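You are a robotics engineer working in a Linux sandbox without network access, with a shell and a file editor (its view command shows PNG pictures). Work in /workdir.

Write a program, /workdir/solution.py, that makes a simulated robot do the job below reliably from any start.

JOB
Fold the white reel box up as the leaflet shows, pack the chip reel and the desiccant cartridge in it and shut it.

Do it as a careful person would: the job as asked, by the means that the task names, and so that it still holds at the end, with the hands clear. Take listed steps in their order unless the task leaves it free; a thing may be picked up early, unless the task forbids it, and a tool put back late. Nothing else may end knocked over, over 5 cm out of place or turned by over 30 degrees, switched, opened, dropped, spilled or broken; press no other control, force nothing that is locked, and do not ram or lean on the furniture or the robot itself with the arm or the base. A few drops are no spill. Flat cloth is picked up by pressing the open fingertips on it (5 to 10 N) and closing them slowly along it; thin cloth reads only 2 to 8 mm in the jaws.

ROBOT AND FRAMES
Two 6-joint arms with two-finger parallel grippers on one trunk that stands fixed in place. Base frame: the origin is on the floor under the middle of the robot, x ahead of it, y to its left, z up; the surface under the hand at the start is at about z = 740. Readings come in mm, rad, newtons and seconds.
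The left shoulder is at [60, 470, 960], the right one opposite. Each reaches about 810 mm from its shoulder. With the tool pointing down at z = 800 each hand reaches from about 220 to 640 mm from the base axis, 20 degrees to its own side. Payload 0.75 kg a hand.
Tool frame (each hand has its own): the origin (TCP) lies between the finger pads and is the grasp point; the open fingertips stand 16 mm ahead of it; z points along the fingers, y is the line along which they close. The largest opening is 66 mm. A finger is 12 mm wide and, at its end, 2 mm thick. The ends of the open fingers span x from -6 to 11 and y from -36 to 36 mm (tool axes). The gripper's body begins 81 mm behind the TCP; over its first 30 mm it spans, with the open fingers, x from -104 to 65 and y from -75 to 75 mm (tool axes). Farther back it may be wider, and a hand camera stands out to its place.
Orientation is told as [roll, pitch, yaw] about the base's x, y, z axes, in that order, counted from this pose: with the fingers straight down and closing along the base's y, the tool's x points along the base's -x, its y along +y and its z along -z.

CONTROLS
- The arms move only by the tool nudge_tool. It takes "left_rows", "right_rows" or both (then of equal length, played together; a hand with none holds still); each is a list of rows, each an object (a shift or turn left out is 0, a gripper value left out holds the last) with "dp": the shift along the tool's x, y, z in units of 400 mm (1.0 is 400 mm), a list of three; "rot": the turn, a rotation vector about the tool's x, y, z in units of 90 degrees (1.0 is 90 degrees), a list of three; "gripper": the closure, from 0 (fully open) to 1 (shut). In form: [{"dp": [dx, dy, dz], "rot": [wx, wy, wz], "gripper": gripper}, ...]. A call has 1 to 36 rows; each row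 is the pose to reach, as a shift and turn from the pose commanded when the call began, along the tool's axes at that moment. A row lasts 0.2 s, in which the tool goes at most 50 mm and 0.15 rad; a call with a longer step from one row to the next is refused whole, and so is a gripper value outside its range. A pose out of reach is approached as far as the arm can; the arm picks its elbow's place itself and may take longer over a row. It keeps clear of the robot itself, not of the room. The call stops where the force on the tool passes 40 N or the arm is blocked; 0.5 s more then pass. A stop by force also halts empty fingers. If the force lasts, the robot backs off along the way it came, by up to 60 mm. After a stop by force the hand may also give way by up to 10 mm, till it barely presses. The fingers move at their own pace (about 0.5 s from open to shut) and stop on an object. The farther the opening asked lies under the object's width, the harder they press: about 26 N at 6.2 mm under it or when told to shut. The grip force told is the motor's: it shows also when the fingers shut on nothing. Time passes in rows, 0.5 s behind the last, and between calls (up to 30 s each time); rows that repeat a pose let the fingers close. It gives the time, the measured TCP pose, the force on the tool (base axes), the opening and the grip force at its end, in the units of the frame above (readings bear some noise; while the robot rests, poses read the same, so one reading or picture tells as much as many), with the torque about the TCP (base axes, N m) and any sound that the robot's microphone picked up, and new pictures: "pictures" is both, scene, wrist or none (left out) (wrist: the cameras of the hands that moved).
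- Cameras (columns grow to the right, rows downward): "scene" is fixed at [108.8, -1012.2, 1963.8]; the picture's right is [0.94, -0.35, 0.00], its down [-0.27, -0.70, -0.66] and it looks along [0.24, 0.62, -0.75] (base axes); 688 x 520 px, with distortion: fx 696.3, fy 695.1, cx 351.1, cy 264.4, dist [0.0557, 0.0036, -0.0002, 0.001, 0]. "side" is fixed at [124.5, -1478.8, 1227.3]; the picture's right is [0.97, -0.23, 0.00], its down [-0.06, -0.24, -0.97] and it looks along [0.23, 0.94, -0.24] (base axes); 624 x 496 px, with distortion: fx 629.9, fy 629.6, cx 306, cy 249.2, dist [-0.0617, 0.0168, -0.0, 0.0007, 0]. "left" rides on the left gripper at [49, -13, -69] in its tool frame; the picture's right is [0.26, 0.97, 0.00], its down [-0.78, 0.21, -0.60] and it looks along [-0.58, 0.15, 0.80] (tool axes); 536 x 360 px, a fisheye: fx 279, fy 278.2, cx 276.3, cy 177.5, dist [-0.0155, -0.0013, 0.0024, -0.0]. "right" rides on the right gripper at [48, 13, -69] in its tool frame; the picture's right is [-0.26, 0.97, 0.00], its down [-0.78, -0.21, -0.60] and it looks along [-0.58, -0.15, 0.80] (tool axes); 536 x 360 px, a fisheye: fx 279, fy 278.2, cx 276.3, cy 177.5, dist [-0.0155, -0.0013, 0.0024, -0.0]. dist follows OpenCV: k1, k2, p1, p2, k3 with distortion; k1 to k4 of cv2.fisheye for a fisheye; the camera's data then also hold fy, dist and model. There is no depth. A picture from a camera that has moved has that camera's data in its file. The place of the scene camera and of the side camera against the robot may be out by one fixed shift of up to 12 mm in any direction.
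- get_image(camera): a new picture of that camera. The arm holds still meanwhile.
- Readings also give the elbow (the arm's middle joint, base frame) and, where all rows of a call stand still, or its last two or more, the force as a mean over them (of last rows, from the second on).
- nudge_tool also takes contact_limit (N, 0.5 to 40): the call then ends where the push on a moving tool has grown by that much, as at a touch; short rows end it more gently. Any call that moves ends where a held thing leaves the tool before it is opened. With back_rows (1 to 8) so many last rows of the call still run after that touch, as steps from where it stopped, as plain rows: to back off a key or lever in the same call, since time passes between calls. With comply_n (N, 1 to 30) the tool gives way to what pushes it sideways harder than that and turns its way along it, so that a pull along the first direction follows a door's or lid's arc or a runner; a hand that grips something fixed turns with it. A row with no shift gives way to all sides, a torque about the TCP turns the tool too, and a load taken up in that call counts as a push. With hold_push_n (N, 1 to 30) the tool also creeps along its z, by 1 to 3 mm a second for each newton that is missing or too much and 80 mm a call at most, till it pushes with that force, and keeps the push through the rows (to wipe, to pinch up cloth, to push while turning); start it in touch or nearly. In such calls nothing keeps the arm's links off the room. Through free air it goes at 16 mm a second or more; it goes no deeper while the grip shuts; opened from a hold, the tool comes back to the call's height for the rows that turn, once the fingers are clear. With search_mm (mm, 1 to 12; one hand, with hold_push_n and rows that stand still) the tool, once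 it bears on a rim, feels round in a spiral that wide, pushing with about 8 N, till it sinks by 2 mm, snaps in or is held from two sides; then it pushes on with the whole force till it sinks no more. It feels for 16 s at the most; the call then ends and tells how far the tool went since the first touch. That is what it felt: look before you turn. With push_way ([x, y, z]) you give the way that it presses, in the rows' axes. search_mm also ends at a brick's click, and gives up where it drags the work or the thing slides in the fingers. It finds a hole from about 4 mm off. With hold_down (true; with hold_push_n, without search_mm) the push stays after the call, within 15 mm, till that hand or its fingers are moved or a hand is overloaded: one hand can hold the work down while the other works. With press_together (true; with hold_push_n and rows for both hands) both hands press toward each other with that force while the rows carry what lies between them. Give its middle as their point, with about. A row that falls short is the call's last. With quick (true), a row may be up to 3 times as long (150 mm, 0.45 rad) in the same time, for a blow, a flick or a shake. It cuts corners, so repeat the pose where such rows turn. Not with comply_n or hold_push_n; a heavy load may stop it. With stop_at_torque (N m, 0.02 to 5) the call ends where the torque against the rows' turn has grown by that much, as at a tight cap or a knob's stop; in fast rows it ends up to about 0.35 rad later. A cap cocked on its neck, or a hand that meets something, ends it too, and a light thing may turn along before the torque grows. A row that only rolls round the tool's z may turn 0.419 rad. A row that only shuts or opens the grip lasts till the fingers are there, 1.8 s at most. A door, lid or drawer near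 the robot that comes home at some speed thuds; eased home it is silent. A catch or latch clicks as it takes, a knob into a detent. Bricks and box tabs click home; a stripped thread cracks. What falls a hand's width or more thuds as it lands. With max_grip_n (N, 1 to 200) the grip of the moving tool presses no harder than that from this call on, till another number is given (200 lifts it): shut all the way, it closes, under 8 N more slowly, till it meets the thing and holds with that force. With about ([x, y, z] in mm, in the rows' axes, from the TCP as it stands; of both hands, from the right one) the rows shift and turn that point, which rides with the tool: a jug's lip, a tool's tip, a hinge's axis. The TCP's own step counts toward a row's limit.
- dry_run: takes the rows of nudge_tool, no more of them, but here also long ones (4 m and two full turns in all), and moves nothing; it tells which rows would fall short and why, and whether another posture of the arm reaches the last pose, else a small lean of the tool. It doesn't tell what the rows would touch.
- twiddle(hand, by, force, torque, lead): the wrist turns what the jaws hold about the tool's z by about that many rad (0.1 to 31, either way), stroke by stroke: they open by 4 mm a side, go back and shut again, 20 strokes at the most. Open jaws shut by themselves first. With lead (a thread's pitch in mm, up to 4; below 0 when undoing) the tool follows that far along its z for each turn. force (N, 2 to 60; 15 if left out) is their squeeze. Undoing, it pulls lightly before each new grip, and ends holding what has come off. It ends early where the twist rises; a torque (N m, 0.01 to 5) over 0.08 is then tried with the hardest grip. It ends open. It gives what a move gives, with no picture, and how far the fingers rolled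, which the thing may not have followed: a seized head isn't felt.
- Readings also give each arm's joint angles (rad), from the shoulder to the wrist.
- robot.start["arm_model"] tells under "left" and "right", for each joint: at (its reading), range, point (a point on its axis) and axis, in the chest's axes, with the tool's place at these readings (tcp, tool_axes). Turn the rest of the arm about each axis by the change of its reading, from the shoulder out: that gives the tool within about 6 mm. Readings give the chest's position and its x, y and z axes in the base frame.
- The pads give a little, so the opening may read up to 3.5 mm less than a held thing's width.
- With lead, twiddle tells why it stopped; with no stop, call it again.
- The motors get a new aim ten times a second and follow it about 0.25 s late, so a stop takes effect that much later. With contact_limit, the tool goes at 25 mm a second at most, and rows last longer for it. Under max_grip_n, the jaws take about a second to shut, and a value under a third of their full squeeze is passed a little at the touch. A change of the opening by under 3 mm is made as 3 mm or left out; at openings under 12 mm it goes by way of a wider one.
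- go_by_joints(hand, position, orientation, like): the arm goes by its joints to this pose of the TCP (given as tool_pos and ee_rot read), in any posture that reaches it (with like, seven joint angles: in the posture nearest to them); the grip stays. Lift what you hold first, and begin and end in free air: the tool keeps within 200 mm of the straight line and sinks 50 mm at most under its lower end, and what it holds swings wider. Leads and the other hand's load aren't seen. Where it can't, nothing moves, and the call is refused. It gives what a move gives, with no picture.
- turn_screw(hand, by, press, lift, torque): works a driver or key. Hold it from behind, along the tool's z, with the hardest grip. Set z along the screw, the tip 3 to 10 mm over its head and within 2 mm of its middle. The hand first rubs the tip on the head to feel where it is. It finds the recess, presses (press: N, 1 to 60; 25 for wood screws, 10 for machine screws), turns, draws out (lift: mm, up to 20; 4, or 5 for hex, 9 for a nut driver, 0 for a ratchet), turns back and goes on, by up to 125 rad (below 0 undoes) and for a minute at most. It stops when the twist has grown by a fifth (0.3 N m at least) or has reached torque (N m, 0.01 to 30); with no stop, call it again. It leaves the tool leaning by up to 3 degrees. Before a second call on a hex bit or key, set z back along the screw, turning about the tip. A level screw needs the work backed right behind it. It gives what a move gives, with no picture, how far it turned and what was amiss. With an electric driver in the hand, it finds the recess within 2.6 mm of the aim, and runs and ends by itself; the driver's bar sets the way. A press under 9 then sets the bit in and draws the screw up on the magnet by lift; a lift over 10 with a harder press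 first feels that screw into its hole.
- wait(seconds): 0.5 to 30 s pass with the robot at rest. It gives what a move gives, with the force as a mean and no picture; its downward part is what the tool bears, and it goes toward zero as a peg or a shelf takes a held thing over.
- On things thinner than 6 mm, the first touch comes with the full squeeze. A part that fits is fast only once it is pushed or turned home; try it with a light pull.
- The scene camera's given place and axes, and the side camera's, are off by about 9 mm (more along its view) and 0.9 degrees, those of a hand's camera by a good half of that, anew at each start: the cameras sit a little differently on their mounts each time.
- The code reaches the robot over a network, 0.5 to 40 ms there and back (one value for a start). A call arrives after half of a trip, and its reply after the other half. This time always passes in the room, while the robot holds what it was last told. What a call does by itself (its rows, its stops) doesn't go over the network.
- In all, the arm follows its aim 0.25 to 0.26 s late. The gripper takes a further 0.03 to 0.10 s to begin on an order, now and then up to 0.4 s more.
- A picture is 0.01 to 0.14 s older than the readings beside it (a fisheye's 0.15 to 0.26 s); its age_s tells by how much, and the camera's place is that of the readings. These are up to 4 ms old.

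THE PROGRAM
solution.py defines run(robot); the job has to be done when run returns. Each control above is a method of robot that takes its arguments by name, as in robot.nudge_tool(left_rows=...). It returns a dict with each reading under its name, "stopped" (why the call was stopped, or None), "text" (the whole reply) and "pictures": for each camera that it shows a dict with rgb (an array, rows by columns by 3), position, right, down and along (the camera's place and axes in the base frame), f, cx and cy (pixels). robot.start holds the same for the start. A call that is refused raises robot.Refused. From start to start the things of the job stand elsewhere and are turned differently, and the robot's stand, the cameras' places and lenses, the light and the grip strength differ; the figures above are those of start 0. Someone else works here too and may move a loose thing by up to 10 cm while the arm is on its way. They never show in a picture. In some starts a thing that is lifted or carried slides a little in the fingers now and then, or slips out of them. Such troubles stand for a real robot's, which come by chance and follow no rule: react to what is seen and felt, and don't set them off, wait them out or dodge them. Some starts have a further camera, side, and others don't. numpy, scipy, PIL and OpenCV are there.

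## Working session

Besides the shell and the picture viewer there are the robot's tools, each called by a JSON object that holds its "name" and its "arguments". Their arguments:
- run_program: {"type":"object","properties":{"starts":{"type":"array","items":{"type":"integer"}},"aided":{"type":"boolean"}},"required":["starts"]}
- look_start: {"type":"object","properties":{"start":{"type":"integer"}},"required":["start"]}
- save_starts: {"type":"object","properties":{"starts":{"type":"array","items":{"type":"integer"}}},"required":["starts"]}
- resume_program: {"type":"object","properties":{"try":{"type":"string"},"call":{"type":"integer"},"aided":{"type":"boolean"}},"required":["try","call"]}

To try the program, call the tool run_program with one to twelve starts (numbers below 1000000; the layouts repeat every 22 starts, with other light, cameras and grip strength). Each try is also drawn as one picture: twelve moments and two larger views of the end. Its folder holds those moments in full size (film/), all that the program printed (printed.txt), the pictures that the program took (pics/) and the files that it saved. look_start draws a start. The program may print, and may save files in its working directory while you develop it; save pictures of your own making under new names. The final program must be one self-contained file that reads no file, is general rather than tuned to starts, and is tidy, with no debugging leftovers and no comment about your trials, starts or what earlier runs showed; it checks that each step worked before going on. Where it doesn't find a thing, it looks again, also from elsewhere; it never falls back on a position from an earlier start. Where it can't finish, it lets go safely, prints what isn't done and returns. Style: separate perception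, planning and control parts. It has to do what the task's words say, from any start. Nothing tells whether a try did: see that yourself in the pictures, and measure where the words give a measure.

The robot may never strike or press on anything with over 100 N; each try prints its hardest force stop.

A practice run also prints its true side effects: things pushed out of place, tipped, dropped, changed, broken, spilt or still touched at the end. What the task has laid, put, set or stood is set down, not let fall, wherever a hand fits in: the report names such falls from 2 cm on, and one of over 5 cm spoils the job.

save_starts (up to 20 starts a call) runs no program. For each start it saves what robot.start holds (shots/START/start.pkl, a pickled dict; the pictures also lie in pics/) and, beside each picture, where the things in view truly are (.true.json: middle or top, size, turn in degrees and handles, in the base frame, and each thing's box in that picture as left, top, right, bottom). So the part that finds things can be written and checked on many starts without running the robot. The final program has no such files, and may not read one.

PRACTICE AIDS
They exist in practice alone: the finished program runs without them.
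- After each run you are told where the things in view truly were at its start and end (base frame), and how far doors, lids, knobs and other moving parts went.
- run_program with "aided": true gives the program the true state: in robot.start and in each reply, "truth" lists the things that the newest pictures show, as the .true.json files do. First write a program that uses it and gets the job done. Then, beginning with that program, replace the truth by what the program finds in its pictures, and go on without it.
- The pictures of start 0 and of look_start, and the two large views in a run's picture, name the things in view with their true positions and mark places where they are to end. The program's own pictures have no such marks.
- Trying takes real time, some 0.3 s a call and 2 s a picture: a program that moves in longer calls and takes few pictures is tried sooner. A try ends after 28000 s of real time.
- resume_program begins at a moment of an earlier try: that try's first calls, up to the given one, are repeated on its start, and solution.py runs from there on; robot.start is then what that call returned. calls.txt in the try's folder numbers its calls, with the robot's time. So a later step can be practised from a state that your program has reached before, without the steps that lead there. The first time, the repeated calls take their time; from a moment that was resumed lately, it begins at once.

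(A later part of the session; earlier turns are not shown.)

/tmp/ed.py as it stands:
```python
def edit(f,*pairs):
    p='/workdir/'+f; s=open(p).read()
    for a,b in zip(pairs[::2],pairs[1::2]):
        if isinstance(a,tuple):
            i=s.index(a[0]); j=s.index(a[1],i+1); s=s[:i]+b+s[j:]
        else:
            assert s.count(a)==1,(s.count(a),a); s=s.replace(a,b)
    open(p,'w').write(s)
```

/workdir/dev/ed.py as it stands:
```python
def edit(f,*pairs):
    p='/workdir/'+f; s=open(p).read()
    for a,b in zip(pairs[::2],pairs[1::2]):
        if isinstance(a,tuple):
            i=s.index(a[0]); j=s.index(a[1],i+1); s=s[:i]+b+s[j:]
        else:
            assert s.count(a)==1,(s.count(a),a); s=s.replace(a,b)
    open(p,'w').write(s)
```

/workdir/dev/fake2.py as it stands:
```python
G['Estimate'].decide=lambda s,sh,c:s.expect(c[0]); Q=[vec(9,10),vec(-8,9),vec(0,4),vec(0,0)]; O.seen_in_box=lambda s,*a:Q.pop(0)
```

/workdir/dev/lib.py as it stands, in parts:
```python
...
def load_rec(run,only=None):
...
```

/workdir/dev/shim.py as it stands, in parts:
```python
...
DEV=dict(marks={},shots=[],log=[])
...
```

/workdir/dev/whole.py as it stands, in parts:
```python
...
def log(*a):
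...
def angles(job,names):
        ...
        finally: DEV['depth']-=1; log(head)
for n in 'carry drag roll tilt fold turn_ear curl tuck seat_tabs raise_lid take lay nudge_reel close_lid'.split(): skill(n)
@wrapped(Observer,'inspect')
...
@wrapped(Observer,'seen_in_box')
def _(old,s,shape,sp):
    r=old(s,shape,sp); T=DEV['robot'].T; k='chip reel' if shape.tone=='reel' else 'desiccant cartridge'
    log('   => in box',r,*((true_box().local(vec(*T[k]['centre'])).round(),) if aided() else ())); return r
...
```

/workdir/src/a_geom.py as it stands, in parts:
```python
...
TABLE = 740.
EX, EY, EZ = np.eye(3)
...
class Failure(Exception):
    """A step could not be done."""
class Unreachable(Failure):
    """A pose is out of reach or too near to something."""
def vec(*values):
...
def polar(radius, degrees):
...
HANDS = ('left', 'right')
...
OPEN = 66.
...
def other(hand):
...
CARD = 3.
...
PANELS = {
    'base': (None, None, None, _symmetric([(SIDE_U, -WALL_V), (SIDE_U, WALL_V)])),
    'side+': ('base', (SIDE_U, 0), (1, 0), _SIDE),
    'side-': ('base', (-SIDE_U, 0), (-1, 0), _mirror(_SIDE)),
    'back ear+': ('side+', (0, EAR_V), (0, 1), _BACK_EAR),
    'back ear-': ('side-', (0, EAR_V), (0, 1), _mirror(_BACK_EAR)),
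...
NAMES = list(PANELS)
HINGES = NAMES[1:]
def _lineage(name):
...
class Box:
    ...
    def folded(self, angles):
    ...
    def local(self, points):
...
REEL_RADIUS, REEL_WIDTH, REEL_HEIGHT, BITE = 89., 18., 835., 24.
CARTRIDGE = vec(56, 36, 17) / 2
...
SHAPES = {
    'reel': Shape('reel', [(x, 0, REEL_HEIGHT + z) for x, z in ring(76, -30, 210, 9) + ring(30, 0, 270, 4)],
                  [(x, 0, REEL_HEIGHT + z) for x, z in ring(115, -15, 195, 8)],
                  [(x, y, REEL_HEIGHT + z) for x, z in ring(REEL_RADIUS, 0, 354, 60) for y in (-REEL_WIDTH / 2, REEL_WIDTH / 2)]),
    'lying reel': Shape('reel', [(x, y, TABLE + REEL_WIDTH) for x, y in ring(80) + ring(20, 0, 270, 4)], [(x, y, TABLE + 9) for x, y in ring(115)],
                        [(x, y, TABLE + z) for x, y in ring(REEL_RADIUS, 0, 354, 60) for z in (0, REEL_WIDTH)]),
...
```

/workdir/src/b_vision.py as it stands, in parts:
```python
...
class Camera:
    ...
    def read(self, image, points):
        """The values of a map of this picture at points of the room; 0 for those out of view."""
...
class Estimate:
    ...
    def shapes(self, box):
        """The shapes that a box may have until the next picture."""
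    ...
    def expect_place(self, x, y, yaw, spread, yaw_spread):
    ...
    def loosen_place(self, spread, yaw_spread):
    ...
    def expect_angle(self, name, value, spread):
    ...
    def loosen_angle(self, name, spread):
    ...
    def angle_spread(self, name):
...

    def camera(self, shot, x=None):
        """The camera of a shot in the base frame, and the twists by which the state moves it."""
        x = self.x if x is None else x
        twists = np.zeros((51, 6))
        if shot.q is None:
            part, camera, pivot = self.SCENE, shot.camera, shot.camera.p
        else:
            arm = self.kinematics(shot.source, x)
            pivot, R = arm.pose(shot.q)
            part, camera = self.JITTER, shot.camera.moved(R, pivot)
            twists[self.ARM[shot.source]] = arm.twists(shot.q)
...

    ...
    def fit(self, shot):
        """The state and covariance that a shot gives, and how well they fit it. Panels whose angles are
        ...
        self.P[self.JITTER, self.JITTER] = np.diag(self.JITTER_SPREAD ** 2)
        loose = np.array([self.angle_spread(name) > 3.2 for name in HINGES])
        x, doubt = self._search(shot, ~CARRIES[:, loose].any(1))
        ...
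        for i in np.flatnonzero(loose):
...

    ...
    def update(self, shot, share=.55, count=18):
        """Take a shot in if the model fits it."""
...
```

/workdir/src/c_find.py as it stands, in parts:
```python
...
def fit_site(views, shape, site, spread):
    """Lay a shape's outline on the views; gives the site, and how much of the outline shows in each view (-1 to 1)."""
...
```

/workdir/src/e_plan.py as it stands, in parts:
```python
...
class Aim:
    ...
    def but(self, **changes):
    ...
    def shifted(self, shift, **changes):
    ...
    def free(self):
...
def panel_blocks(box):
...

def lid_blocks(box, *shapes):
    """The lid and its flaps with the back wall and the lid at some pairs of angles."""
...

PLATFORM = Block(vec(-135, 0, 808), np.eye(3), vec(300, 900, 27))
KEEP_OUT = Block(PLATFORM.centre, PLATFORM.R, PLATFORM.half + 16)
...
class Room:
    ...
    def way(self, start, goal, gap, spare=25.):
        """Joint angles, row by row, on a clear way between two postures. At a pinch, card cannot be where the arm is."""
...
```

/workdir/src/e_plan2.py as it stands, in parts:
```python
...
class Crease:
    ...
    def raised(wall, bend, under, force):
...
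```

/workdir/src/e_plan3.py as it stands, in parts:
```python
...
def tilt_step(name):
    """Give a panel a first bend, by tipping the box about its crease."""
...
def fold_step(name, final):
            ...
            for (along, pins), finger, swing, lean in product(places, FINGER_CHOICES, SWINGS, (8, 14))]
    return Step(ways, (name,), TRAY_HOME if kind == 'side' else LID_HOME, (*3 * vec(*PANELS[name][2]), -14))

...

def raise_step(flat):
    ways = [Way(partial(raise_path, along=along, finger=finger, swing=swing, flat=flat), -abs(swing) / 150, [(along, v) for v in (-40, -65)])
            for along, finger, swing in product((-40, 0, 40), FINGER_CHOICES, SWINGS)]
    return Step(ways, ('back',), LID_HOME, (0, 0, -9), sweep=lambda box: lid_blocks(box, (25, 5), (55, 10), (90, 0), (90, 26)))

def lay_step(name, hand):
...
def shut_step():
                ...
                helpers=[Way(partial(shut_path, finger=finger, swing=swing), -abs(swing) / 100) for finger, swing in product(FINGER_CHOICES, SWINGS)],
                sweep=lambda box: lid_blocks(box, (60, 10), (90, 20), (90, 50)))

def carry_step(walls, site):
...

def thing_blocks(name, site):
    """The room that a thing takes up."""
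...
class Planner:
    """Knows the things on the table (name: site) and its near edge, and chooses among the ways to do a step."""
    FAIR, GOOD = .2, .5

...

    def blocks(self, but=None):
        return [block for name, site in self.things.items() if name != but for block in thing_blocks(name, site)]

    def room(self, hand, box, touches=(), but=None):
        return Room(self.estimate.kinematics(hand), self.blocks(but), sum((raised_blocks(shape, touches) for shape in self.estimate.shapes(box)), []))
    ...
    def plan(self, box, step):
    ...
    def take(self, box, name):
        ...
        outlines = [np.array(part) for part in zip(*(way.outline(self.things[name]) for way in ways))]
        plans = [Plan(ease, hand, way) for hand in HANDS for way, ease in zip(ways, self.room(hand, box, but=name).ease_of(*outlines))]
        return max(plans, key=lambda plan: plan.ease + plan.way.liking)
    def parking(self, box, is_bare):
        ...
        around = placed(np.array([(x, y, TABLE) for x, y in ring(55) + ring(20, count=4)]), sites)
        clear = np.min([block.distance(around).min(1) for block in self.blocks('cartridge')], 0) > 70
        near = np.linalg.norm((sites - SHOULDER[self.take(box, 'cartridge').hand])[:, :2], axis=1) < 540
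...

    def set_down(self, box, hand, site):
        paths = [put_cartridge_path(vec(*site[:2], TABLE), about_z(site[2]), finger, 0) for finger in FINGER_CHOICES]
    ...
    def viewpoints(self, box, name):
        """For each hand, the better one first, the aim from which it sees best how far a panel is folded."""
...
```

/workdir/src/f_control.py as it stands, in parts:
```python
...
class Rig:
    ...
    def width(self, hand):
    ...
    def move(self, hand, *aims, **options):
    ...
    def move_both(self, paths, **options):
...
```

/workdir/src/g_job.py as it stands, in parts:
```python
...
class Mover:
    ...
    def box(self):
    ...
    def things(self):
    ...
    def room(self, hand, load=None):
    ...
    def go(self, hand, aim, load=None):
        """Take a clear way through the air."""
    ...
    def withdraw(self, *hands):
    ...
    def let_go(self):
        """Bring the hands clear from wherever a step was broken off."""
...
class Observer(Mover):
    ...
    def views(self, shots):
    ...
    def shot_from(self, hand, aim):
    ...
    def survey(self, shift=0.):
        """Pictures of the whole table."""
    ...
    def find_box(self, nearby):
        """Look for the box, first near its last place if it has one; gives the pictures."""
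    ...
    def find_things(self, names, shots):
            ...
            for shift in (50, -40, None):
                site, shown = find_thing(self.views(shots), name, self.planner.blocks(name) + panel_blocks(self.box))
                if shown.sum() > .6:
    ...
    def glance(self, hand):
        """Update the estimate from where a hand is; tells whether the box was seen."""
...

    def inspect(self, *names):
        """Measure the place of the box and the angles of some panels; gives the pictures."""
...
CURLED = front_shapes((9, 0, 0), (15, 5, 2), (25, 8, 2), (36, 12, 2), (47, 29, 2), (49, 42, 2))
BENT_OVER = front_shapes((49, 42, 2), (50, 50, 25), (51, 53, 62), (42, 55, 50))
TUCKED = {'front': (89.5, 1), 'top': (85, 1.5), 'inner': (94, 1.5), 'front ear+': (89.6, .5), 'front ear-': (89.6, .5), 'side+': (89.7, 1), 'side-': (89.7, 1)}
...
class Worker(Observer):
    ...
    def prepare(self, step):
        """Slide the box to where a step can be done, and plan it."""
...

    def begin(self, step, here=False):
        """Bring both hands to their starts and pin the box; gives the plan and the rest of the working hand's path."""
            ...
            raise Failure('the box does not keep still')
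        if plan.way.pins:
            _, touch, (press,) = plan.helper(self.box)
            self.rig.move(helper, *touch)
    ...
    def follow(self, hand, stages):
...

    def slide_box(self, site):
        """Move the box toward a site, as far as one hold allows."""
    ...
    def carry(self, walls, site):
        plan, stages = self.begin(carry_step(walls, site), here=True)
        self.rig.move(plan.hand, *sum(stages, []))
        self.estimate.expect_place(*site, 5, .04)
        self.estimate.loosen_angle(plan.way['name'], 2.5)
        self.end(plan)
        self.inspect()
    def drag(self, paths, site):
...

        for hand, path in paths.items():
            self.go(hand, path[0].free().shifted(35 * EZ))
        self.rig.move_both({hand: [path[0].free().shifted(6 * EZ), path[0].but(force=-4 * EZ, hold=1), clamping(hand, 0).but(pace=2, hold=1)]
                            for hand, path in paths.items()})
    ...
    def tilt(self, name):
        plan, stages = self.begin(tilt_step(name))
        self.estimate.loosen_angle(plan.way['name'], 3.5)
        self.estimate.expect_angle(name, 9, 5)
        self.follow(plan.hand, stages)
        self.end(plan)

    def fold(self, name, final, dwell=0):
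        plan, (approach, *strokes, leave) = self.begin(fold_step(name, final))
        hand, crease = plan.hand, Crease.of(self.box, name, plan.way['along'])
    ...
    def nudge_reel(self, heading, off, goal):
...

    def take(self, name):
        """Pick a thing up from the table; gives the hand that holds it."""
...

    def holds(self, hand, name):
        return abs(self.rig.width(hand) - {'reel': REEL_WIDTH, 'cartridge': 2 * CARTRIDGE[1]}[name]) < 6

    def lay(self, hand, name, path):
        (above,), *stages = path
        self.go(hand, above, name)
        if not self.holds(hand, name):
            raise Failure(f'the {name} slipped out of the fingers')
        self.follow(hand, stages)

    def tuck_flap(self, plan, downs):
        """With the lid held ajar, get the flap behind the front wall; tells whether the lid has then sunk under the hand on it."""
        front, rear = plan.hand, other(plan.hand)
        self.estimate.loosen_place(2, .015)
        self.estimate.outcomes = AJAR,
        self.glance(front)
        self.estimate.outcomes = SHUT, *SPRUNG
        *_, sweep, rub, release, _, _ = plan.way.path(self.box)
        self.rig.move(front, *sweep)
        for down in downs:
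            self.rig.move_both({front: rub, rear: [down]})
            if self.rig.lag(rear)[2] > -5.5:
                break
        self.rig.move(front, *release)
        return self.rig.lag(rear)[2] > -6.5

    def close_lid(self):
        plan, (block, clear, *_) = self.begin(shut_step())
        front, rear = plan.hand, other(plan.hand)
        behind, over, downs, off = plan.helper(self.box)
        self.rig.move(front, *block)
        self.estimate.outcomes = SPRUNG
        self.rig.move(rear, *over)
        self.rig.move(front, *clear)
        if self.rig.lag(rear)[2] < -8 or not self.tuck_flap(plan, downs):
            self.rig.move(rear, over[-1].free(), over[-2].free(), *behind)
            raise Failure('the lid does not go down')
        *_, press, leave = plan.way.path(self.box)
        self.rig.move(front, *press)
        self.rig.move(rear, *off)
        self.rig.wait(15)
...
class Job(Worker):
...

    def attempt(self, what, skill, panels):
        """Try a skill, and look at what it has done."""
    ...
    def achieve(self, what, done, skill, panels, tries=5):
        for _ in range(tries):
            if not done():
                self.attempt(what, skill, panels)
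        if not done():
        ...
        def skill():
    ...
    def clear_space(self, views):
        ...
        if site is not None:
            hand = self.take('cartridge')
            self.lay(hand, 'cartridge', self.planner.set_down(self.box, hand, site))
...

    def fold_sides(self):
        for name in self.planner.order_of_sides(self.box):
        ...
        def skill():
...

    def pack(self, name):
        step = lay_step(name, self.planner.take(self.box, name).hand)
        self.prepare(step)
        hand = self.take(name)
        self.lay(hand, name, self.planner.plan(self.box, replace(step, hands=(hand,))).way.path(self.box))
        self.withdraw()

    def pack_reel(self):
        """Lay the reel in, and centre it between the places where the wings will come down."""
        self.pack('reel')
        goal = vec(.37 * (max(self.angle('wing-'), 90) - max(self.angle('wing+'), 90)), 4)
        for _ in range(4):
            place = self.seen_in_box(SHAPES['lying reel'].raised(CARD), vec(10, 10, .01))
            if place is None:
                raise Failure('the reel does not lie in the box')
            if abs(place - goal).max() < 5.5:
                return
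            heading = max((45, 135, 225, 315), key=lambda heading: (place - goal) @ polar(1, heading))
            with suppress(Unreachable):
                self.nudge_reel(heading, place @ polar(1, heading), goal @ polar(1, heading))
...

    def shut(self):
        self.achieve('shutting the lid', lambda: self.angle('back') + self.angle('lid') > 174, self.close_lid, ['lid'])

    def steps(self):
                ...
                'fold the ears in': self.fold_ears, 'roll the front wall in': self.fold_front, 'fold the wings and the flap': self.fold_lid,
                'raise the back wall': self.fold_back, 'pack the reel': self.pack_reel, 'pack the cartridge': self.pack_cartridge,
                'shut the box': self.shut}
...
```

```bash
cd /workdir && dev/pk 26; sed -n 1,150p src/a_geom.py | grep -n -E "^(def|class|[A-Z_, ]+ =)" | cut -c1-150; sed -n 200,335p src/a_geom.py; cat src/c_find.py
```

```text
7 90.5 98.5 21.6 tab v-60.0 z24.4 w 29.9 g 2.2 lag [-2 2 2] c 0
9 89.2 73.1 98.8 tab v-98.1 z2.5 w 15.7 g 12.9 lag [2 -1 6] c 0
1 89.6 80.2 100.2 tab v-105.6 z1.0 w 8.6 g 12.5 lag [1 2 3] c 2
2 89.5 81.0 98.1 tab v-104.4 z1.0 w 29.5 g 0.1 lag [-0 -1 -1] c 2
21:TABLE = 740.
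22:EX, EY, EZ = np.eye(3)
23:HAND_DOWN = np.diag([-1., 1., -1.])
26:class Failure(Exception):
30:class Unreachable(Failure):
34:def vec(*values):
38:def unit(v):
43:def rot(v):
47:def rotvec(R):
51:def turn(axis, degrees):
55:def polar(radius, degrees):
59:def wrap(angle):
63:def twist(axis, point):
68:def slide(axis):
72:def hand_axes(along, closing):
79:def inside(outline, points):
91:HANDS = ('left', 'right')
92:SHOULDER = {'left': vec(60, 470, 960), 'right': vec(60, -470, 960)}
93:UPPER_ARM, FOREARM, WRIST, ELBOW_OFFSET = 305.94, 300., 199.75, 0.1974
94:STIFFNESS = vec(95, 265, 227, 35, 37, 20) * 1000
95:LOWEST, HIGHEST = vec(-3, -1.5, .42, -3.04, .2, -3.04), vec(3, 1.21, 2.9, 3.04, 2.18, 3.04)
96:OPEN = 66.
97:TIP_X, TIP_Z, TIP_HALF_WIDTH = 3.5, 16., 5.2
100:def other(hand):
104:def fingertip(finger=0, gap=OPEN, corner=0):
109:def _about(i, j, angle):
110:    R = np.zeros(np.shape(angle) + (3, 3))
119:class Posture:
146:        J = self.jacobian(point)

def _mirror(outline):
    return [(-u, v) for u, v in outline][::-1]


def _symmetric(half):
    return half + _mirror(half)


_SIDE = [(SIDE_U, -EAR_V), (158.1, -EAR_V), (158.1, EAR_V), (SIDE_U, EAR_V)]
_BACK_EAR = [(109.5, EAR_V), (156.3, EAR_V), (156.3, 147.5), (146.3, 166.5), (109.5, 166.5)]
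_FRONT_EAR = [(109.5, -169.5), (146.3, -169.5), (156.3, -150.5), (156.3, -EAR_V), (109.5, -EAR_V)]
_WING = [(WING_U, 167), (113, 171.5), (124, 181.5), (136, 197), (145.5, 215), (145.5, 352), (WING_U, 369)]
_INNER = [(43, -221), (45, -224), (73, -224), (75, -221), (102, -221), (104, -169.2)]

# name: parent, a point on the crease, direction away from the crease, outline; all on the flat blank
PANELS = {
    'base': (None, None, None, _symmetric([(SIDE_U, -WALL_V), (SIDE_U, WALL_V)])),
    'side+': ('base', (SIDE_U, 0), (1, 0), _SIDE),
    'side-': ('base', (-SIDE_U, 0), (-1, 0), _mirror(_SIDE)),
    'back ear+': ('side+', (0, EAR_V), (0, 1), _BACK_EAR),
    'back ear-': ('side-', (0, EAR_V), (0, 1), _mirror(_BACK_EAR)),
    'front ear+': ('side+', (0, -EAR_V), (0, -1), _FRONT_EAR),
    'front ear-': ('side-', (0, -EAR_V), (0, -1), _mirror(_FRONT_EAR)),
    'front': ('base', (0, -WALL_V), (0, -1), _symmetric([(108, -162.7), (108, -WALL_V)])),
    'top': ('front', (0, -162.7), (0, -1), _symmetric([(104.3, -169.2), (104.3, -162.7)])),
    'inner': ('top', (0, -169.2), (0, -1), _symmetric(_INNER)),
    'back': ('base', (0, WALL_V), (0, 1), _symmetric([(108, WALL_V), (108, LID_V)])),
    'lid': ('back', (0, LID_V), (0, 1), _symmetric([(WING_U, LID_V), (WING_U, FLAP_V)])),
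    'wing+': ('lid', (WING_U, 0), (1, 0), _WING),
    'wing-': ('lid', (-WING_U, 0), (-1, 0), _mirror(_WING)),
    'flap': ('lid', (0, FLAP_V), (0, 1), _symmetric([(99, FLAP_V), (86, 418.5)])),
}
NAMES = list(PANELS)
HINGES = NAMES[1:]


def _lineage(name):
    return [name] + _lineage(PANELS[name][0]) if name else []


CARRIES = np.array([[hinge in _lineage(name) for hinge in HINGES] for name in NAMES])


def sided(name, sign):
    return name + ('+' if sign > 0 else '-')


class Box:
    """The box at one place, with its hinges at given angles."""

    def __init__(self, x, y, yaw, angles=None):
        self.origin, self.yaw, self.R = vec(x, y, TABLE), yaw, about_z(yaw)
        self.angles = {name: 0. for name in HINGES} | (angles or {})
        self.frames, self.hinges = {'base': (self.R, self.origin)}, {}
        for name in HINGES:
            parent, point, out, _ = PANELS[name]
            R, t = self.frames[parent]
            axis, centre = vec(out[1], -out[0], 0), vec(*point, CARD / 2)
            folded = R @ turn(axis, self.angles[name])
            self.frames[name] = (folded, t + (R - folded) @ centre)
            self.hinges[name] = (R @ axis, t + R @ centre)

    def folded(self, angles):
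        return Box(*self.origin[:2], self.yaw, self.angles | angles)

    def placed(self, x, y, yaw):
        return Box(x, y, yaw, self.angles)

    @property
    def site(self):
        return vec(*self.origin[:2], self.yaw)

    def at(self, u, v, z=0., panel='base'):
        R, t = self.frames[panel]
        return t + R @ vec(u, v, z)

    def way(self, u, v, z=0.):
        return self.R @ vec(u, v, z)

    def local(self, points):
        return (points - self.origin) @ self.R

    def place(self, points, panels):
        """Where points of the flat blank are now."""
        R, t = (np.array([self.frames[name][i] for name in NAMES])[panels] for i in (0, 1))
        return np.einsum('nij,nj->ni', R, points) + t


# ======================================================================================================
# Models: the things to pack
# ======================================================================================================

REEL_RADIUS, REEL_WIDTH, REEL_HEIGHT, BITE = 89., 18., 835., 24.
CARTRIDGE = vec(56, 36, 17) / 2


def ring(radius, first=0, last=330, count=12):
    return [polar(radius, degrees) for degrees in np.linspace(first, last, count)]


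def placed(points, sites):
    """Points of a thing's own frame at one or many sites (x, y, yaw)."""
    return points @ np.swapaxes(about_z(sites[..., 2]), -1, -2) + (sites * vec(1, 1, 0))[..., None, :]


@dataclass
class Shape:
    """How a thing looks: its colour, points on it, points around it, and points whose hull is its outline."""
    tone: str
    core: list
    halo: list
    corners: list = None

    def raised(self, height):
        return Shape(self.tone, *(np.array(points) + height * EZ for points in (self.core, self.halo, self.corners)))


def _on_leaflet(up, across):
    return 96 * up, 210 * across, 872 + 132 * up


SHAPES = {
    'reel': Shape('reel', [(x, 0, REEL_HEIGHT + z) for x, z in ring(76, -30, 210, 9) + ring(30, 0, 270, 4)],
                  [(x, 0, REEL_HEIGHT + z) for x, z in ring(115, -15, 195, 8)],
                  [(x, y, REEL_HEIGHT + z) for x, z in ring(REEL_RADIUS, 0, 354, 60) for y in (-REEL_WIDTH / 2, REEL_WIDTH / 2)]),
    'lying reel': Shape('reel', [(x, y, TABLE + REEL_WIDTH) for x, y in ring(80) + ring(20, 0, 270, 4)], [(x, y, TABLE + 9) for x, y in ring(115)],
                        [(x, y, TABLE + z) for x, y in ring(REEL_RADIUS, 0, 354, 60) for z in (0, REEL_WIDTH)]),
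    'cartridge': Shape('card', [(x, y, TABLE + 13) for x, y in ring(12, 0, 288, 5)], [(x, y, TABLE + 8) for x, y in ring(48)],
                       [CARTRIDGE * corner + (TABLE + CARTRIDGE[2]) * EZ for corner in product((-1, 1), repeat=3)]),
    'leaflet': Shape('card', [_on_leaflet(*at) for at in product((-.85, -.3, .3, .85), (-.88, -.3, .3, .88))],
                     [_on_leaflet(*at) for at in [*product((-.8, 0, .8), (-1.14, 1.14)), *product((1.16,), (-.7, 0, .7))]]
                     + [(-120, y, TABLE) for y in (-170, -60, 60, 170)], [_on_leaflet(*at) for at in product((-1, 1), repeat=2)]),
}



# ======================================================================================================
# Perception: finding things in views (pairs of a camera in the base frame and the tones of its picture)
# ======================================================================================================

def grid(*ranges):
    return np.stack(np.meshgrid(*(np.arange(low, high + step / 2, step) for low, high, step in ranges)), -1).reshape(-1, len(ranges))


def box_shape(box):
    """The box as it is folded now, at any site."""
    box = box.placed(0, 0, 0)
    corners = {name: np.array([box.at(*at, 0, name) for at in PANELS[name][3]]) for name in NAMES}
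    hull = cv2.convexHull(np.vstack(list(corners.values()))[:, :2].astype(np.float32))[:, 0]
    halo = [(*(a + (b - a) * t + 24 * unit(b - a) @ [[0, -1], [1, 0]]), TABLE) for a, b in zip(hull, np.roll(hull, -1, 0))
            for t in np.arange(20, np.linalg.norm(b - a), 70) / np.linalg.norm(b - a)]
    core = [point + 22 * unit(points.mean(0) - point) for name, points in corners.items() if name != 'top'
            for point in points[np.linspace(0, len(points), 4, endpoint=False).astype(int)]]
    return Shape('card', core, halo)


def likely_sites(views, shape, sites, count=1):
    """The sites where a shape has its colour on it and not around it; best first, and apart from each other."""
    merit = 0
    for camera, tones in views:
        tone = blur(getattr(tones, shape.tone), 1.5)
        core, halo = (camera.read(tone, placed(np.array(points), sites)).mean(1) for points in (shape.core, shape.halo))
        merit = merit + core - halo - abs(core + halo) / 2
    best = []
    for _ in range(count):
        best.append(sites[np.argmax(merit)])
        merit[(np.linalg.norm((sites - best[-1])[:, :2], axis=1) < 60) & (abs(wrap(sites[:, 2] - best[-1][2])) < .5)] = -np.inf
    return best


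def silhouette(camera, shape, site, count=60):
    """Points of a shape's own frame that are on its outline in a view, and the outline's normals in the picture."""
    own = np.array(shape.corners)
    points = placed(own, site)
    sight = (points - camera.p) @ hand_axes(points.mean(0) - camera.p, camera.R[0])
    hull = cv2.convexHull((sight[:, :2] / sight[:, 2:]).astype(np.float32), returnPoints=False)[:, 0]
    loop = own[np.r_[hull, hull[0]]]
    gone = np.r_[0, np.cumsum(np.linalg.norm(np.diff(loop, axis=0), axis=1))]
    here, ahead = (np.stack([np.interp((np.arange(count) + lead) * gone[-1] / count, gone, axis) for axis in loop.T], 1) for lead in (.5, .6))
    at = placed(here, site)
    return here, image_normals(camera, at, placed(ahead, site) - at, .1 * (at - points.mean(0)))[1]


def fit_site(views, shape, site, spread):
    """Lay a shape's outline on the views; gives the site, and how much of the outline shows in each view (-1 to 1)."""
    rng, prior, scatter = np.random.default_rng(0), site, np.diag(spread)
    for slack in np.geomspace(spread[0] / 2, .7, 7):
        trials = np.vstack([site, site + rng.standard_normal((400, 3)) @ scatter])
        steps = []
        for camera, tones in views:
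            own, normals = silhouette(camera, shape, site)
            width = max(slack * camera.f[0] / np.linalg.norm(placed(own, site).mean(0) - camera.p), 1.)
            tone, uv = blur(getattr(tones, shape.tone), width * .7), camera.project(placed(own, trials))
            steps.append(((sample(tone, uv - 1.3 * width * normals) - sample(tone, uv + 1.3 * width * normals))
                          * camera.sees(placed(own, site), 3)).mean(1) / 2)
        best = trials[np.argsort((((trials - prior) / spread) ** 2).sum(1) / 200 - np.sum(steps, 0))[:25]]
        site, scatter = best[:8].mean(0), 1.4 * np.linalg.cholesky(np.cov(best.T) + np.diag(spread / 50) ** 2).T
    return site, np.array(steps)[:, 0]


def find_thing(views, name, blocks):
    """Look for a thing all over the table, except where other things are."""
    sites, spread = {'reel': (grid((230, 790, 20), (-720, 720, 20), (0, 2.8, np.pi / 8)), vec(14, 14, .25)),
                     'cartridge': (grid((200, 790, 8), (-720, 720, 8), (0, 0, 1)), vec(10, 10, .9)),
                     'leaflet': (grid((560, 1040, 20), (-560, 560, 25), (-.9, .9, .15)), vec(20, 20, .12))}[name]
    for block in blocks:
        sites = sites[block.distance(sites * vec(1, 1, 0) + TABLE * EZ) > 15]
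    fits = [fit_site(views, SHAPES[name], site, spread) for site in likely_sites(views, SHAPES[name], sites, 4)]
    return max(fits, key=lambda fit: fit[1].sum())


def find_table_edge(views):
    """The near border of the mat: its x at y = 0, and its slope."""
    lines, ys = grid((140, 420, 4), (-.2, .2, .01)), np.arange(-600, 601, 25.)
    points = np.stack(np.broadcast_arrays(lines[:, :1] + lines[:, 1:] * ys, ys, TABLE), -1)
    step = sum(camera.read(tones.mat, points + offset * EX).sum(1) * np.sign(offset) for camera, tones in views for offset in (-22, -7, 7, 22))
    return lines[np.argmax(step)]


def bare_mat(views, points):
    return sum(camera.read(tones.mat, points) for camera, tones in views) > .5


def locate_box(estimate, shots, views, nearby):
    """Try the likeliest sites of the box on some shots and keep the one that fits best; tells whether any did."""
    sites = estimate.box().site + grid((-150, 150, 15), (-150, 150, 15), (-.9, .9, .1)) if nearby else \
        grid((250, 650, 25), (-475, 475, 25), (-np.pi, 3, np.pi / 18))
    best, most = None, 150
    for site in likely_sites(views, box_shape(estimate.shapes(estimate.box())[0]), sites, 4):
        trial = copy.deepcopy(estimate)
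        trial.expect_place(*site, 20, .08)
        fits = [trial.update(shot) for shot in sorted(shots, key=lambda shot: -len(Edges(trial.box(), trial.camera(shot)[0]).points))]
        matched = sum(fit.count() for fit in fits if fit)
        if matched > most:
            best, most = trial, matched
    if best:
        estimate.x, estimate.P, estimate.outcomes = best.x, best.P, ()
    return best is not None
```

```bash
cd /workdir && grep -H -E "=> .*~([3-9]|[1-9][0-9])/" runs/109_start*/log.txt runs/100_start*/log.txt | sed -E 's/runs.//; s/.log.txt: +=>//; s/E\(.*//' | grep -v -E "top=" | head -40; echo; grep -H -E "=> .*~([4-9]|[1-9][0-9])/" runs/109_start*/log.txt | grep top= | wc -l;  grep -c "=>" runs/109_start*/log.txt | tr '\n' ' '
```

```text
109_start26 side-=93~10/15.2? 
109_start29 wing-=91~10/40.9 
100_start4 back=35~3/35.9? lid=20~3/8.4 
100_start7 back=-1~2/9.2 lid=21~3/5.5 

0
runs/109_start22/log.txt:35 runs/109_start23/log.txt:31 runs/109_start24/log.txt:35 runs/109_start25/log.txt:35 runs/109_start26/log.txt:29 runs/109_start27/log.txt:36 runs/109_start29/log.txt:39 runs/109_start34/log.txt:42 runs/109_start40/log.txt:47 runs/109_start43/log.txt:37 
```

```bash
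cd /workdir && python3 - <<'E'
exec(open('/workdir/dev/ed.py').read())
edit('src/e_plan.py',("def lid_blocks","PLATFORM = "),'''def swung_blocks(box, hinges, shapes):
    """A panel and all that it carries, with the hinges down to its own at some sets of angles."""
    return [block for angles in shapes for name, block in zip(NAMES, panel_blocks(box.folded(dict(zip(hinges, angles)))))
            if hinges[-1] in _lineage(name)]


''')
edit('src/e_plan3.py',
"sweep=lambda box: lid_blocks(box, (25, 5), (55, 10), (90, 0), (90, 26)))","sweep=lid_sweep((25, 5), (55, 10), (90, 0), (90, 26)))",
"sweep=lambda box: lid_blocks(box, (60, 10), (90, 20), (90, 50)))","sweep=lid_sweep((60, 10), (90, 20), (90, 50)))",
"def raise_step(flat):","def lid_sweep(*shapes):\n    return partial(swung_blocks, hinges=('back', 'lid'), shapes=shapes)\n\n\ndef raise_step(flat):",
"(*3 * vec(*PANELS[name][2]), -14))","(*3 * vec(*PANELS[name][2]), -14),\n                sweep=partial(swung_blocks, hinges=(name,), shapes=np.linspace([45], [final], 6)))")
edit('src/b_vision.py',"        loose = np.array([self.angle_spread(name) > 3.2 for name in HINGES])","        loose = np.array([self.in_doubt(name) for name in HINGES])",
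"    def camera(self, shot, x=None):","    def in_doubt(self, name):\n        return self.angle_spread(name) > 3.2\n\n    def camera(self, shot, x=None):")
edit('src/g_job.py',
("    def inspect(self, *names):","\n\n# ====="),'''    def look_at(self, *names):
        """Measure the place of the box and the angles of some panels near what is expected; gives the pictures."""
        shots, seen = [], False
        for hand, aim in self.planner.viewpoints(self.estimate.shapes(self.box)[0], ('base', *names)[-1]):
            with suppress(Unreachable):
                shots.append(self.shot_from(hand, aim))
                seen = self.estimate.update(shots[-1], .6, 50) or seen
            self.withdraw(hand)
            if seen and all(self.estimate.angle_spread(name) < 2.5 for name in names):
                break
        return shots if seen else self.find_box(nearby=True)

    def inspect(self, *names):
        """Measure the box after it has been handled. A panel that is not where it was expected is sought at all angles."""
        self.estimate.loosen_place(3, .02)
        for name, angle in self.box.angles.items():
            self.estimate.loosen_angle(name, 1.5 if abs(angle) > 4 else .5)
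        shots = self.look_at(*names)
        for name in names:
            for guess in (45, 100, 0, None):
                if not self.estimate.in_doubt(name):
                    break
                if guess is None:
                    raise Failure(f'{name} cannot be seen')
                self.estimate.expect_angle(name, guess, 30)
                shots = self.look_at(name)
        return shots

    def seen_in_box(self, name):
        """Where (u, v) a thing lies in the open box, if it does."""
        for _ in range(2):
            site = find_packed(self.views(self.inspect()), name, self.box)
            if site is not None:
                return self.box.local(vec(*site[:2], TABLE))[:2]
        return None
''',
"(51, 53, 62), (42, 55, 50))","(51, 53, 62), (42, 55, 50), (52, 42, 76))",
"""        self.estimate.expect_angle(name, 9, 5)
        self.follow(plan.hand, stages)
""","""        self.estimate.expect_angle(name, 9, 5)
        for stage in (grip, up):
            self.rig.move(plan.hand, *stage)
            self.check_grip(plan.hand)
        self.rig.move(plan.hand, *down)
""","plan, stages = self.begin(tilt_step(name))","plan, (grip, up, down) = self.begin(tilt_step(name))",
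"""    def slide_box(self, site):""","""    def check_grip(self, hand):
        if self.rig.width(hand) < 1:
            raise Failure('the wall is not between the fingers')

    def slide_box(self, site):""",
"""        plan, stages = self.begin(carry_step(walls, site), here=True)
        self.rig.move(plan.hand, *sum(stages, []))
        self.estimate.expect_place(*site, 5, .04)
        self.estimate.loosen_angle(plan.way['name'], 2.5)
""","""        plan, (grip, *stages) = self.begin(carry_step(walls, site), here=True)
        self.rig.move(plan.hand, *grip)
        self.check_grip(plan.hand)
        self.estimate.expect_place(*site, 5, .04)
        self.estimate.loosen_angle(plan.way['name'], 2.5)
        self.follow(plan.hand, stages)
""",
"""        for hand, path in paths.items():
            self.go(hand, path[0].free().shifted(35 * EZ))
""","""        planned = self.box
        for hand, path in paths.items():
            self.go(hand, path[0].free().shifted(35 * EZ))
        if not any(self.stands_as(planned, hand) for hand in HANDS):
            self.withdraw()
            self.inspect()
            if np.linalg.norm(self.box.origin - planned.origin) > 8:
                return
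""")
E
grep -h -E "gripper_width" runs/109_start40/texts.txt | head -0; python3 - <<'E'
import re,glob
for d in sorted(glob.glob('/workdir/runs/109_start*')):
    t=open(d+'/log.txt').read(); B=re.split(r'\n(?=#\d+ )','\n'+open(d+'/texts.txt').read())[1:]
    W=[float(w) for b in B if 'nudge' in b.split('\n')[0] for w in re.findall(r'_gripper_width:? ?([-\d.]+)',b)[:2]]
    print(d[-2:],sorted(set(w for w in W if w<4)))
E
grep -h -E "drag" runs/109_start*/log.txt | head -3
```

```text
22 [0.0, 1.9]
23 [0.0, 1.8, 2.0]
24 [0.0, 1.9]
25 [0.0, 1.8, 2.0]
26 [0.0]
27 [0.0, 1.8, 1.9]
29 [0.0, 1.9]
34 [0.0, 2.1]
40 [0.0, 2.0, 2.2]
43 [0.0, 1.9]
#65 t123 drag  to 392 -35 -19
#67 t133 drag  to 428 40 9
#68 t138 drag  to 428 -35 -12
```

```bash
cd /workdir && python3 - <<'E'
exec(open('/workdir/dev/ed.py').read())
edit('src/g_job.py',
("        planned = self.box\n        for hand, path in paths.items():","        self.rig.move_both({hand: [path[0].free().shifted(6"),
"""        if not self.approach({hand: path[0].free().shifted(35 * EZ) for hand, path in paths.items()}):
            return
""",
("    def begin(self, step, here=False):","        if plan.way.pins:\n            _, touch"),
'''    def approach(self, starts):
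        """Bring the hands to their starts; tells whether the box is still where it was when they were planned."""
        def unmoved(planned=self.box.site):
            return np.linalg.norm((self.box.site - planned) * vec(1, 1, 200)) < 8

        for inspected in (False, True):
            for hand, aim in starts.items():
                self.go(hand, aim)
            if (self.glance(hand) or inspected) and unmoved():
                return True
            self.withdraw(*reversed(starts))
            self.inspect()
            if not unmoved():
                break
        return False

    def begin(self, step, here=False):
        """Bring both hands to their starts and pin the box; gives the plan and the rest of the working hand's path."""
        for _ in range(4):
            plan = self.planner.plan(self.box, step) if here else self.prepare(step)
            if plan.ease < Planner.LEAST:
                raise Unreachable('the hands cannot reach the box')
            helper = other(plan.hand)
            starts = {helper: plan.helper(self.box)[0][0]} if plan.helper else {}
            if self.approach(starts | {plan.hand: plan.way.path(self.box)[0][0].but(gap=OPEN)}):
                break
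        else:
            raise Failure('the box does not keep still')
''',
("    def take(self, name):","    def tuck_flap"),
'''    def holds(self, hand, name):
        return abs(self.rig.width(hand) - {'reel': REEL_WIDTH, 'cartridge': 2 * CARTRIDGE[1]}[name]) < 6

    def take(self, name):
        """Pick a thing up from the table; gives the hand that holds it, and the path that would put it back."""
        for _ in range(6):
            if name not in self.things:
                self.find_things([name], self.survey())
            plan = self.planner.take(self.box, name)
            if plan.ease < Planner.LEAST:
                raise Unreachable(f'the {name} is out of reach')
            views = self.views([self.shot_from(plan.hand, plan.way.path(self.things[name])[0][0])])
            site, shown = fit_site(views, SHAPES[name], self.things[name], vec(6, 6, .1))
            if shown[0] > .3:
                (above,), grip, lift = plan.way.path(site)
                self.follow(plan.hand, (grip, lift))
                if self.holds(plan.hand, name):
                    del self.things[name]
                    self.things.update({'holder': site} if name == 'reel' else {})
                    return plan.hand, [[*lift[::-1], grip[1]], [grip[0].but(hold=3), above]]
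            self.let_go()
            del self.things[name]
        raise Failure(f'the {name} could not be picked up')

    def transfer(self, name, path_for):
        """Take a thing and lay it down along the path for the hand that has it."""
        hand, back = self.take(name)
        try:
            (above,), *stages = path_for(hand)
            self.go(hand, above, name)
        except Unreachable:
            self.follow(hand, back)
            raise
        if not self.holds(hand, name):
            raise Failure(f'the {name} slipped out of the fingers')
        self.follow(hand, stages)
        self.withdraw()

    def lay_in(self, name):
        def path_for(hand):
            plan = self.planner.plan(self.box, lay_step(name, hand))
            if plan.ease < Planner.LEAST:
                raise Unreachable(f'the {hand} hand cannot reach into the box')
            return plan.way.path(self.box)

        if name not in self.things:
            self.find_things([name], self.survey())
        self.prepare(lay_step(name, self.planner.take(self.box, name).hand))
        self.transfer(name, path_for)

''',
("            hand = self.take('cartridge')","    def fold_sides"),
"""            self.attempt('putting the cartridge aside', lambda: self.transfer('cartridge', partial(self.planner.set_down, self.box, site)))
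            self.find_things(['cartridge'], self.survey())

""",
("    def pack(self, name):","    def shut(self):"),
'''    def pack(self, name):
        """Lay a thing in the box; gives where (u, v) it lies."""
        for _ in range(3):
            self.attempt(f'packing the {name}', lambda: self.lay_in(name))
            place = self.seen_in_box(name)
            if place is not None:
                return place
        raise Failure(f'the {name} does not lie in the box')

    def pack_reel(self):
        """Lay the reel in, and centre it between the places where the wings will come down."""
        place, goal = self.pack('reel'), vec(.37 * (max(self.angle('wing-'), 90) - max(self.angle('wing+'), 90)), 4)
        for _ in range(4):
            if place is not None and abs(place - goal).max() > 5.5:
                heading = max((45, 135, 225, 315), key=lambda heading: (place - goal) @ polar(1, heading))
                self.attempt('centring the reel', lambda: self.nudge_reel(heading, place @ polar(1, heading), goal @ polar(1, heading)))
                place = self.seen_in_box('reel')

''',
"'pack the cartridge': self.pack_cartridge","'pack the cartridge': lambda: self.pack('cartridge')",
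"self.angle('lid') > 174","self.angle('lid') > 178.5",
('    def attempt(self, what, skill, panels):',"        if not done():\n            raise Failure(f'{what} did"),
'''    def attempt(self, what, skill):
        """Try a skill; if it is broken off, bring the hands clear."""
        try:
            skill()
        except Failure as trouble:
            print(f'{what}: {trouble}')
            self.let_go()
            self.estimate.loosen_place(8, .05)

    def achieve(self, what, done, skill, panels, tries=5):
        for _ in range(tries):
            if not done():
                self.attempt(what, skill)
                self.inspect(*panels)
''')
edit('src/e_plan3.py',"FAIR, GOOD = .2, .5","LEAST, FAIR, GOOD = -.15, .2, .5","def set_down(self, box, hand, site)","def set_down(self, box, site, hand)",
"""if name != but for block""","""if name not in but for block""","def blocks(self, but=None)","def blocks(self, but=())","touches=(), but=None)","touches=(), but=())",
"self.room(hand, box, but=name)","self.room(hand, box, but=PARTS[name])","self.blocks('cartridge')","self.blocks(PARTS['cartridge'])",
"def thing_blocks(name, site):","PARTS = {'reel': ('reel', 'holder'), 'cartridge': ('cartridge',), 'leaflet': ('leaflet',)}\n\n\ndef thing_blocks(name, site):")
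edit('src/g_job.py',"self.planner.blocks(name)","self.planner.blocks(PARTS[name])")
edit('src/c_find.py',"def find_table_edge(views):",'''def find_packed(views, name, box):
    """The site of a thing that lies in the open box, the cartridge on top of the reel, if it is there."""
    shape, spread, turns = (SHAPES['lying reel'].raised(CARD), vec(10, 10, .01), [0]) if name == 'reel' else \\
        (SHAPES[name].raised(CARD + REEL_WIDTH), vec(8, 8, .3), np.arange(4) * np.pi / 4)
    site, shown = max((fit_site(views, shape, box.site + turned * EZ, spread) for turned in turns), key=lambda fit: fit[1].max())
    return site if shown.max() > .3 else None


def find_table_edge(views):''')
edit('dev/whole.py',"raise_lid take lay nudge_reel","raise_lid lay_in transfer nudge_reel",
"def _(old,s,shape,sp):\n    r=old(s,shape,sp); T=DEV['robot'].T; k='chip reel' if shape.tone=='reel' else","def _(old,s,name):\n    r=old(s,name); T=DEV['robot'].T; k='chip reel' if name=='reel' else")
E
cat dev/lib.py dev/ov.py; grep -h -B1 "in box" runs/109_start*/log.txt | grep -o "fit([^)]*)" | tr '\n' ' '; grep -h -A1 close_lid runs/109_start*/log.txt | grep "=>" | cut -c1-60;  grep -h END runs/109_start*/log.txt | grep -o "back=.*"
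```

```text
import pickle,json,time,sys,glob,os
for f in sorted(glob.glob('/workdir/src/[a-y]_*.py')): exec(compile(open(f).read(),f,'exec'))
np.set_printoptions(precision=1,suppress=True,linewidth=200)
def load_start(s):
    d=pickle.load(open(f'/workdir/shots/{s}/start.pkl','rb')); T={}
    for c in d['pictures']:
        for t in json.load(open(f'/workdir/shots/{s}/pics/000_{c}.true.json'))['things']: T[t['name']]=t
    return d,T
def overlay(est,shot,scale=1.5,x=None):
    cam,_=est.camera(shot,x); e=Edges(est.box(x),cam); off,found,cov=e.measure(shot.tones,3); found=found>.13; im=cv2.resize(cam.rgb[...,::-1],None,fx=scale,fy=scale)
    for p,o,f,c in zip(e.uv,off,found,cov): cv2.circle(im,tuple(int(v) for v in (p+.5)*scale),1+int(scale>1.6),(128,128,128) if c else (0,200,0) if f and abs(o)<1.5 else (0,0,255) if f else (255,0,255),-1)
    return im
def sheet(ims,cols,name='a'):
    H=max(i.shape[0] for i in ims); W=max(i.shape[1] for i in ims); S=np.zeros((H*-(-len(ims)//cols),W*cols,3),np.uint8)
    for k,i in enumerate(ims): S[k//cols*H:k//cols*H+i.shape[0],k%cols*W:k%cols*W+i.shape[1]]=i
    cv2.imwrite(f'/workdir/v/{name}.png',S)
def load_rec(run,only=None):
    S,L=pickle.load(open(f'/workdir/runs/{run}/rec.pkl','rb')); out=[]
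    for i,s in enumerate(S):
        if only is not None and i not in only: out.append(s); continue
        cam=object.__new__(Camera); cam.__dict__.update(s['cam']); cam.rgb=cv2.imdecode(s['cam']['rgb'],1)
        est=Estimate(); est.x,est.P=s['x'].copy(),s['P'].copy(); s['est']=est; s['shot']=Shot(s['source'],cam,s['q']); out.append(s)
    return out
# usage: ov.py "RUN:i,j RUN:k" [scale] [cols] : shots with the estimate after each
exec(open('/workdir/dev/lib.py').read())
ims=[]
for part in sys.argv[1].split():
  run,I=part.split(':'); run=run.replace('_','_start'); I=[int(i) for i in I.split(',')]; S=load_rec(run,I)
  for i in I:
    s=S[i]; x,P,f=s['est'].fit(s['shot']); im=overlay(s['est'],s['shot'],(float(sys.argv[2]) if len(sys.argv)>2 else 1)*(.69 if s['q'] is None else 1),x)
    cv2.putText(im,'%s:%d %.2f n%d'%(run[9:],i,f.share(),f.count()),(5,16),0,.5,(0,255,255),2); ims.append(im)
sheet(ims,int(sys.argv[3]) if len(sys.argv)>3 else 3)
fit(1,1,-0 q0.60) fit(-11,-9,1 q0.35) fit(1,1,-0 q0.57) fit(-2,1,-59 q0.73) fit(-1,-1,-0 q0.35) fit(-11,-11,-1 q0.34) fit(-7,11,0 q0.64) fit(-1,4,0 q0.63) fit(1,-9,1 q0.14) fit(1,-9,-2 q0.14) fit(-5,-2,-0 q0.66) fit(6,5,-0 q0.61) fit(1,1,-0 q0.64) fit(-1,0,-90 q0.74) fit(9,-5,0 q0.52) fit(1,9,-0 q0.56) fit(-3,1,-0 q0.68) fit(0,1,-0 q0.58) fit(-3,-0,89 q0.71) fit(-1,2,0 q0.69) fit(-1,-2,-59 q0.75)    => lid=94~1/94.1? E(-2,3,-0.3)[412 -10 y2 ] OFF inner 99/
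   => lid=94~1/94.1? E(-4,-5,-1.0)[414 -6 y1 ] OFF inner 99/
   => lid=88~2/94.1? E(4,10,0.2)[405 -18 y2 ] OFF flap 29/86
   => lid=89~0/89.0? E(3,4,0.6)[412 -13 y2 ] OFF inner 99/93
   => lid=93~1/94.1? E(4,-0,-1.3)[392 -9 y-10 ] r115:0.92
   => lid=94~1/94.1? E(-6,3,-0.4)[414 -16 y0 ] OFF inner 98/
   => lid=89~2/94.1 E(-1,9,-0.2)[408 -40 y2 ] OFF inner 98/9
back=88~1/87.6 lid=94~1/94.1? wing+=91~2/90.4? wing-=89~2/88.4? flap=86~1/85.6
back=87~1/87.6 lid=94~1/94.1? wing+=92~2/92.3? wing-=89~2/89.2? flap=86~1/85.7
back=-1~1/-0.0 lid=1~1/0.0 wing+=1~2/0.9 wing-=1~1/0.9 flap=0~1/1.2
back=93~2/87.6 lid=88~2/94.1? wing+=94~2/91.3? wing-=89~2/88.9? flap=29~2/85.6
back=-0~0/-0.0 lid=0~1/0.0 wing+=1~1/0.1 wing-=-1~2/0.0 flap=0~1/0.1
back=35~2/34.6 lid=9~3/8.1 wing+=88~4/88.2 wing-=92~2/91.6 flap=57~4/56.6
back=86~1/87.5 lid=89~0/89.0? wing+=91~2/90.4? wing-=68~2/-13.5? flap=86~1/89.7
back=87~1/87.6 lid=93~1/94.1? wing+=96~2/92.6? wing-=89~2/89.7? flap=86~1/85.7
back=87~1/87.6 lid=94~1/94.1? wing+=92~2/91.3? wing-=91~2/89.3? flap=86~1/85.6
back=92~2/87.6 lid=89~2/94.1 wing+=94~2/93.7? wing-=89~2/88.7? flap=28~2/85.7
```

```bash
cd /workdir && cat > /tmp/fp.py <<'E'
exec(open('/workdir/dev/lib.py').read())
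for run in '22 23 25 27 29 34 40 43'.split():
    t=open(f'/workdir/runs/109_start{run}/log.txt').read()
    I=[int(re.findall(r'[lr](\d+):',t[:m.start()])[-1]) for m in re.finditer('in box',t)]
    S=load_rec('109_start'+run,I); out=[]
    for i in I:
        s=S[i]; e=s['est']; e.update(s['shot']); v=[(e.camera(s['shot'])[0],s['shot'].tones)]
        site,sh=max((fit_site(v,SHAPES['cartridge'].raised(21),e.box().site+k*np.pi/4*EZ,vec(8,8,.3)) for k in range(4)),key=lambda f:f[1].max())
        out.append('%d %s %.2f'%(i,((site-e.box().site)*vec(1,1,57)).round(),sh.max()))
    print(run,*out,sep=' | ')
E
python3 /tmp/fp.py; python3 dev/fake.py 3 2>&1 | tail -5 | cut -c1-200
```

```text
22 | 100 [-16.  23.  97.] 0.09 | 104 [-2.  1. 90.] 0.65
23 | 87 [-25.  -5.  50.] 0.09 | 91 [ -2.   1. -59.] 0.73
25 | 95 [-15.   7.  99.] 0.07 | 101 [-1. -1. 89.] 0.77
27 | 93 [ 23. -22. 159.] 0.14 | 95 [-26.  -7.  58.] 0.07 | 100 [-2.  1. 89.] 0.79
29 | 107 [11. 23. 39.] 0.10 | 109 [-21. -19.  46.] 0.24 | 111 [-26. -23.  46.] 0.24 | 115 [-1.  0. 89.] 0.75
34 | 108 [-24.  23.  -2.] 0.14 | 110 [-27. -16.  46.] 0.29 | 112 [-3.  0. -0.] 0.69
40 | 113 [-26.  -8.  53.] 0.10 | 115 [-3. -0. 89.] 0.71
43 | 101 [-24. -28.  45.] 0.29 | 103 [ -1.  -2. 120.] 0.75
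cpu 0 s
```

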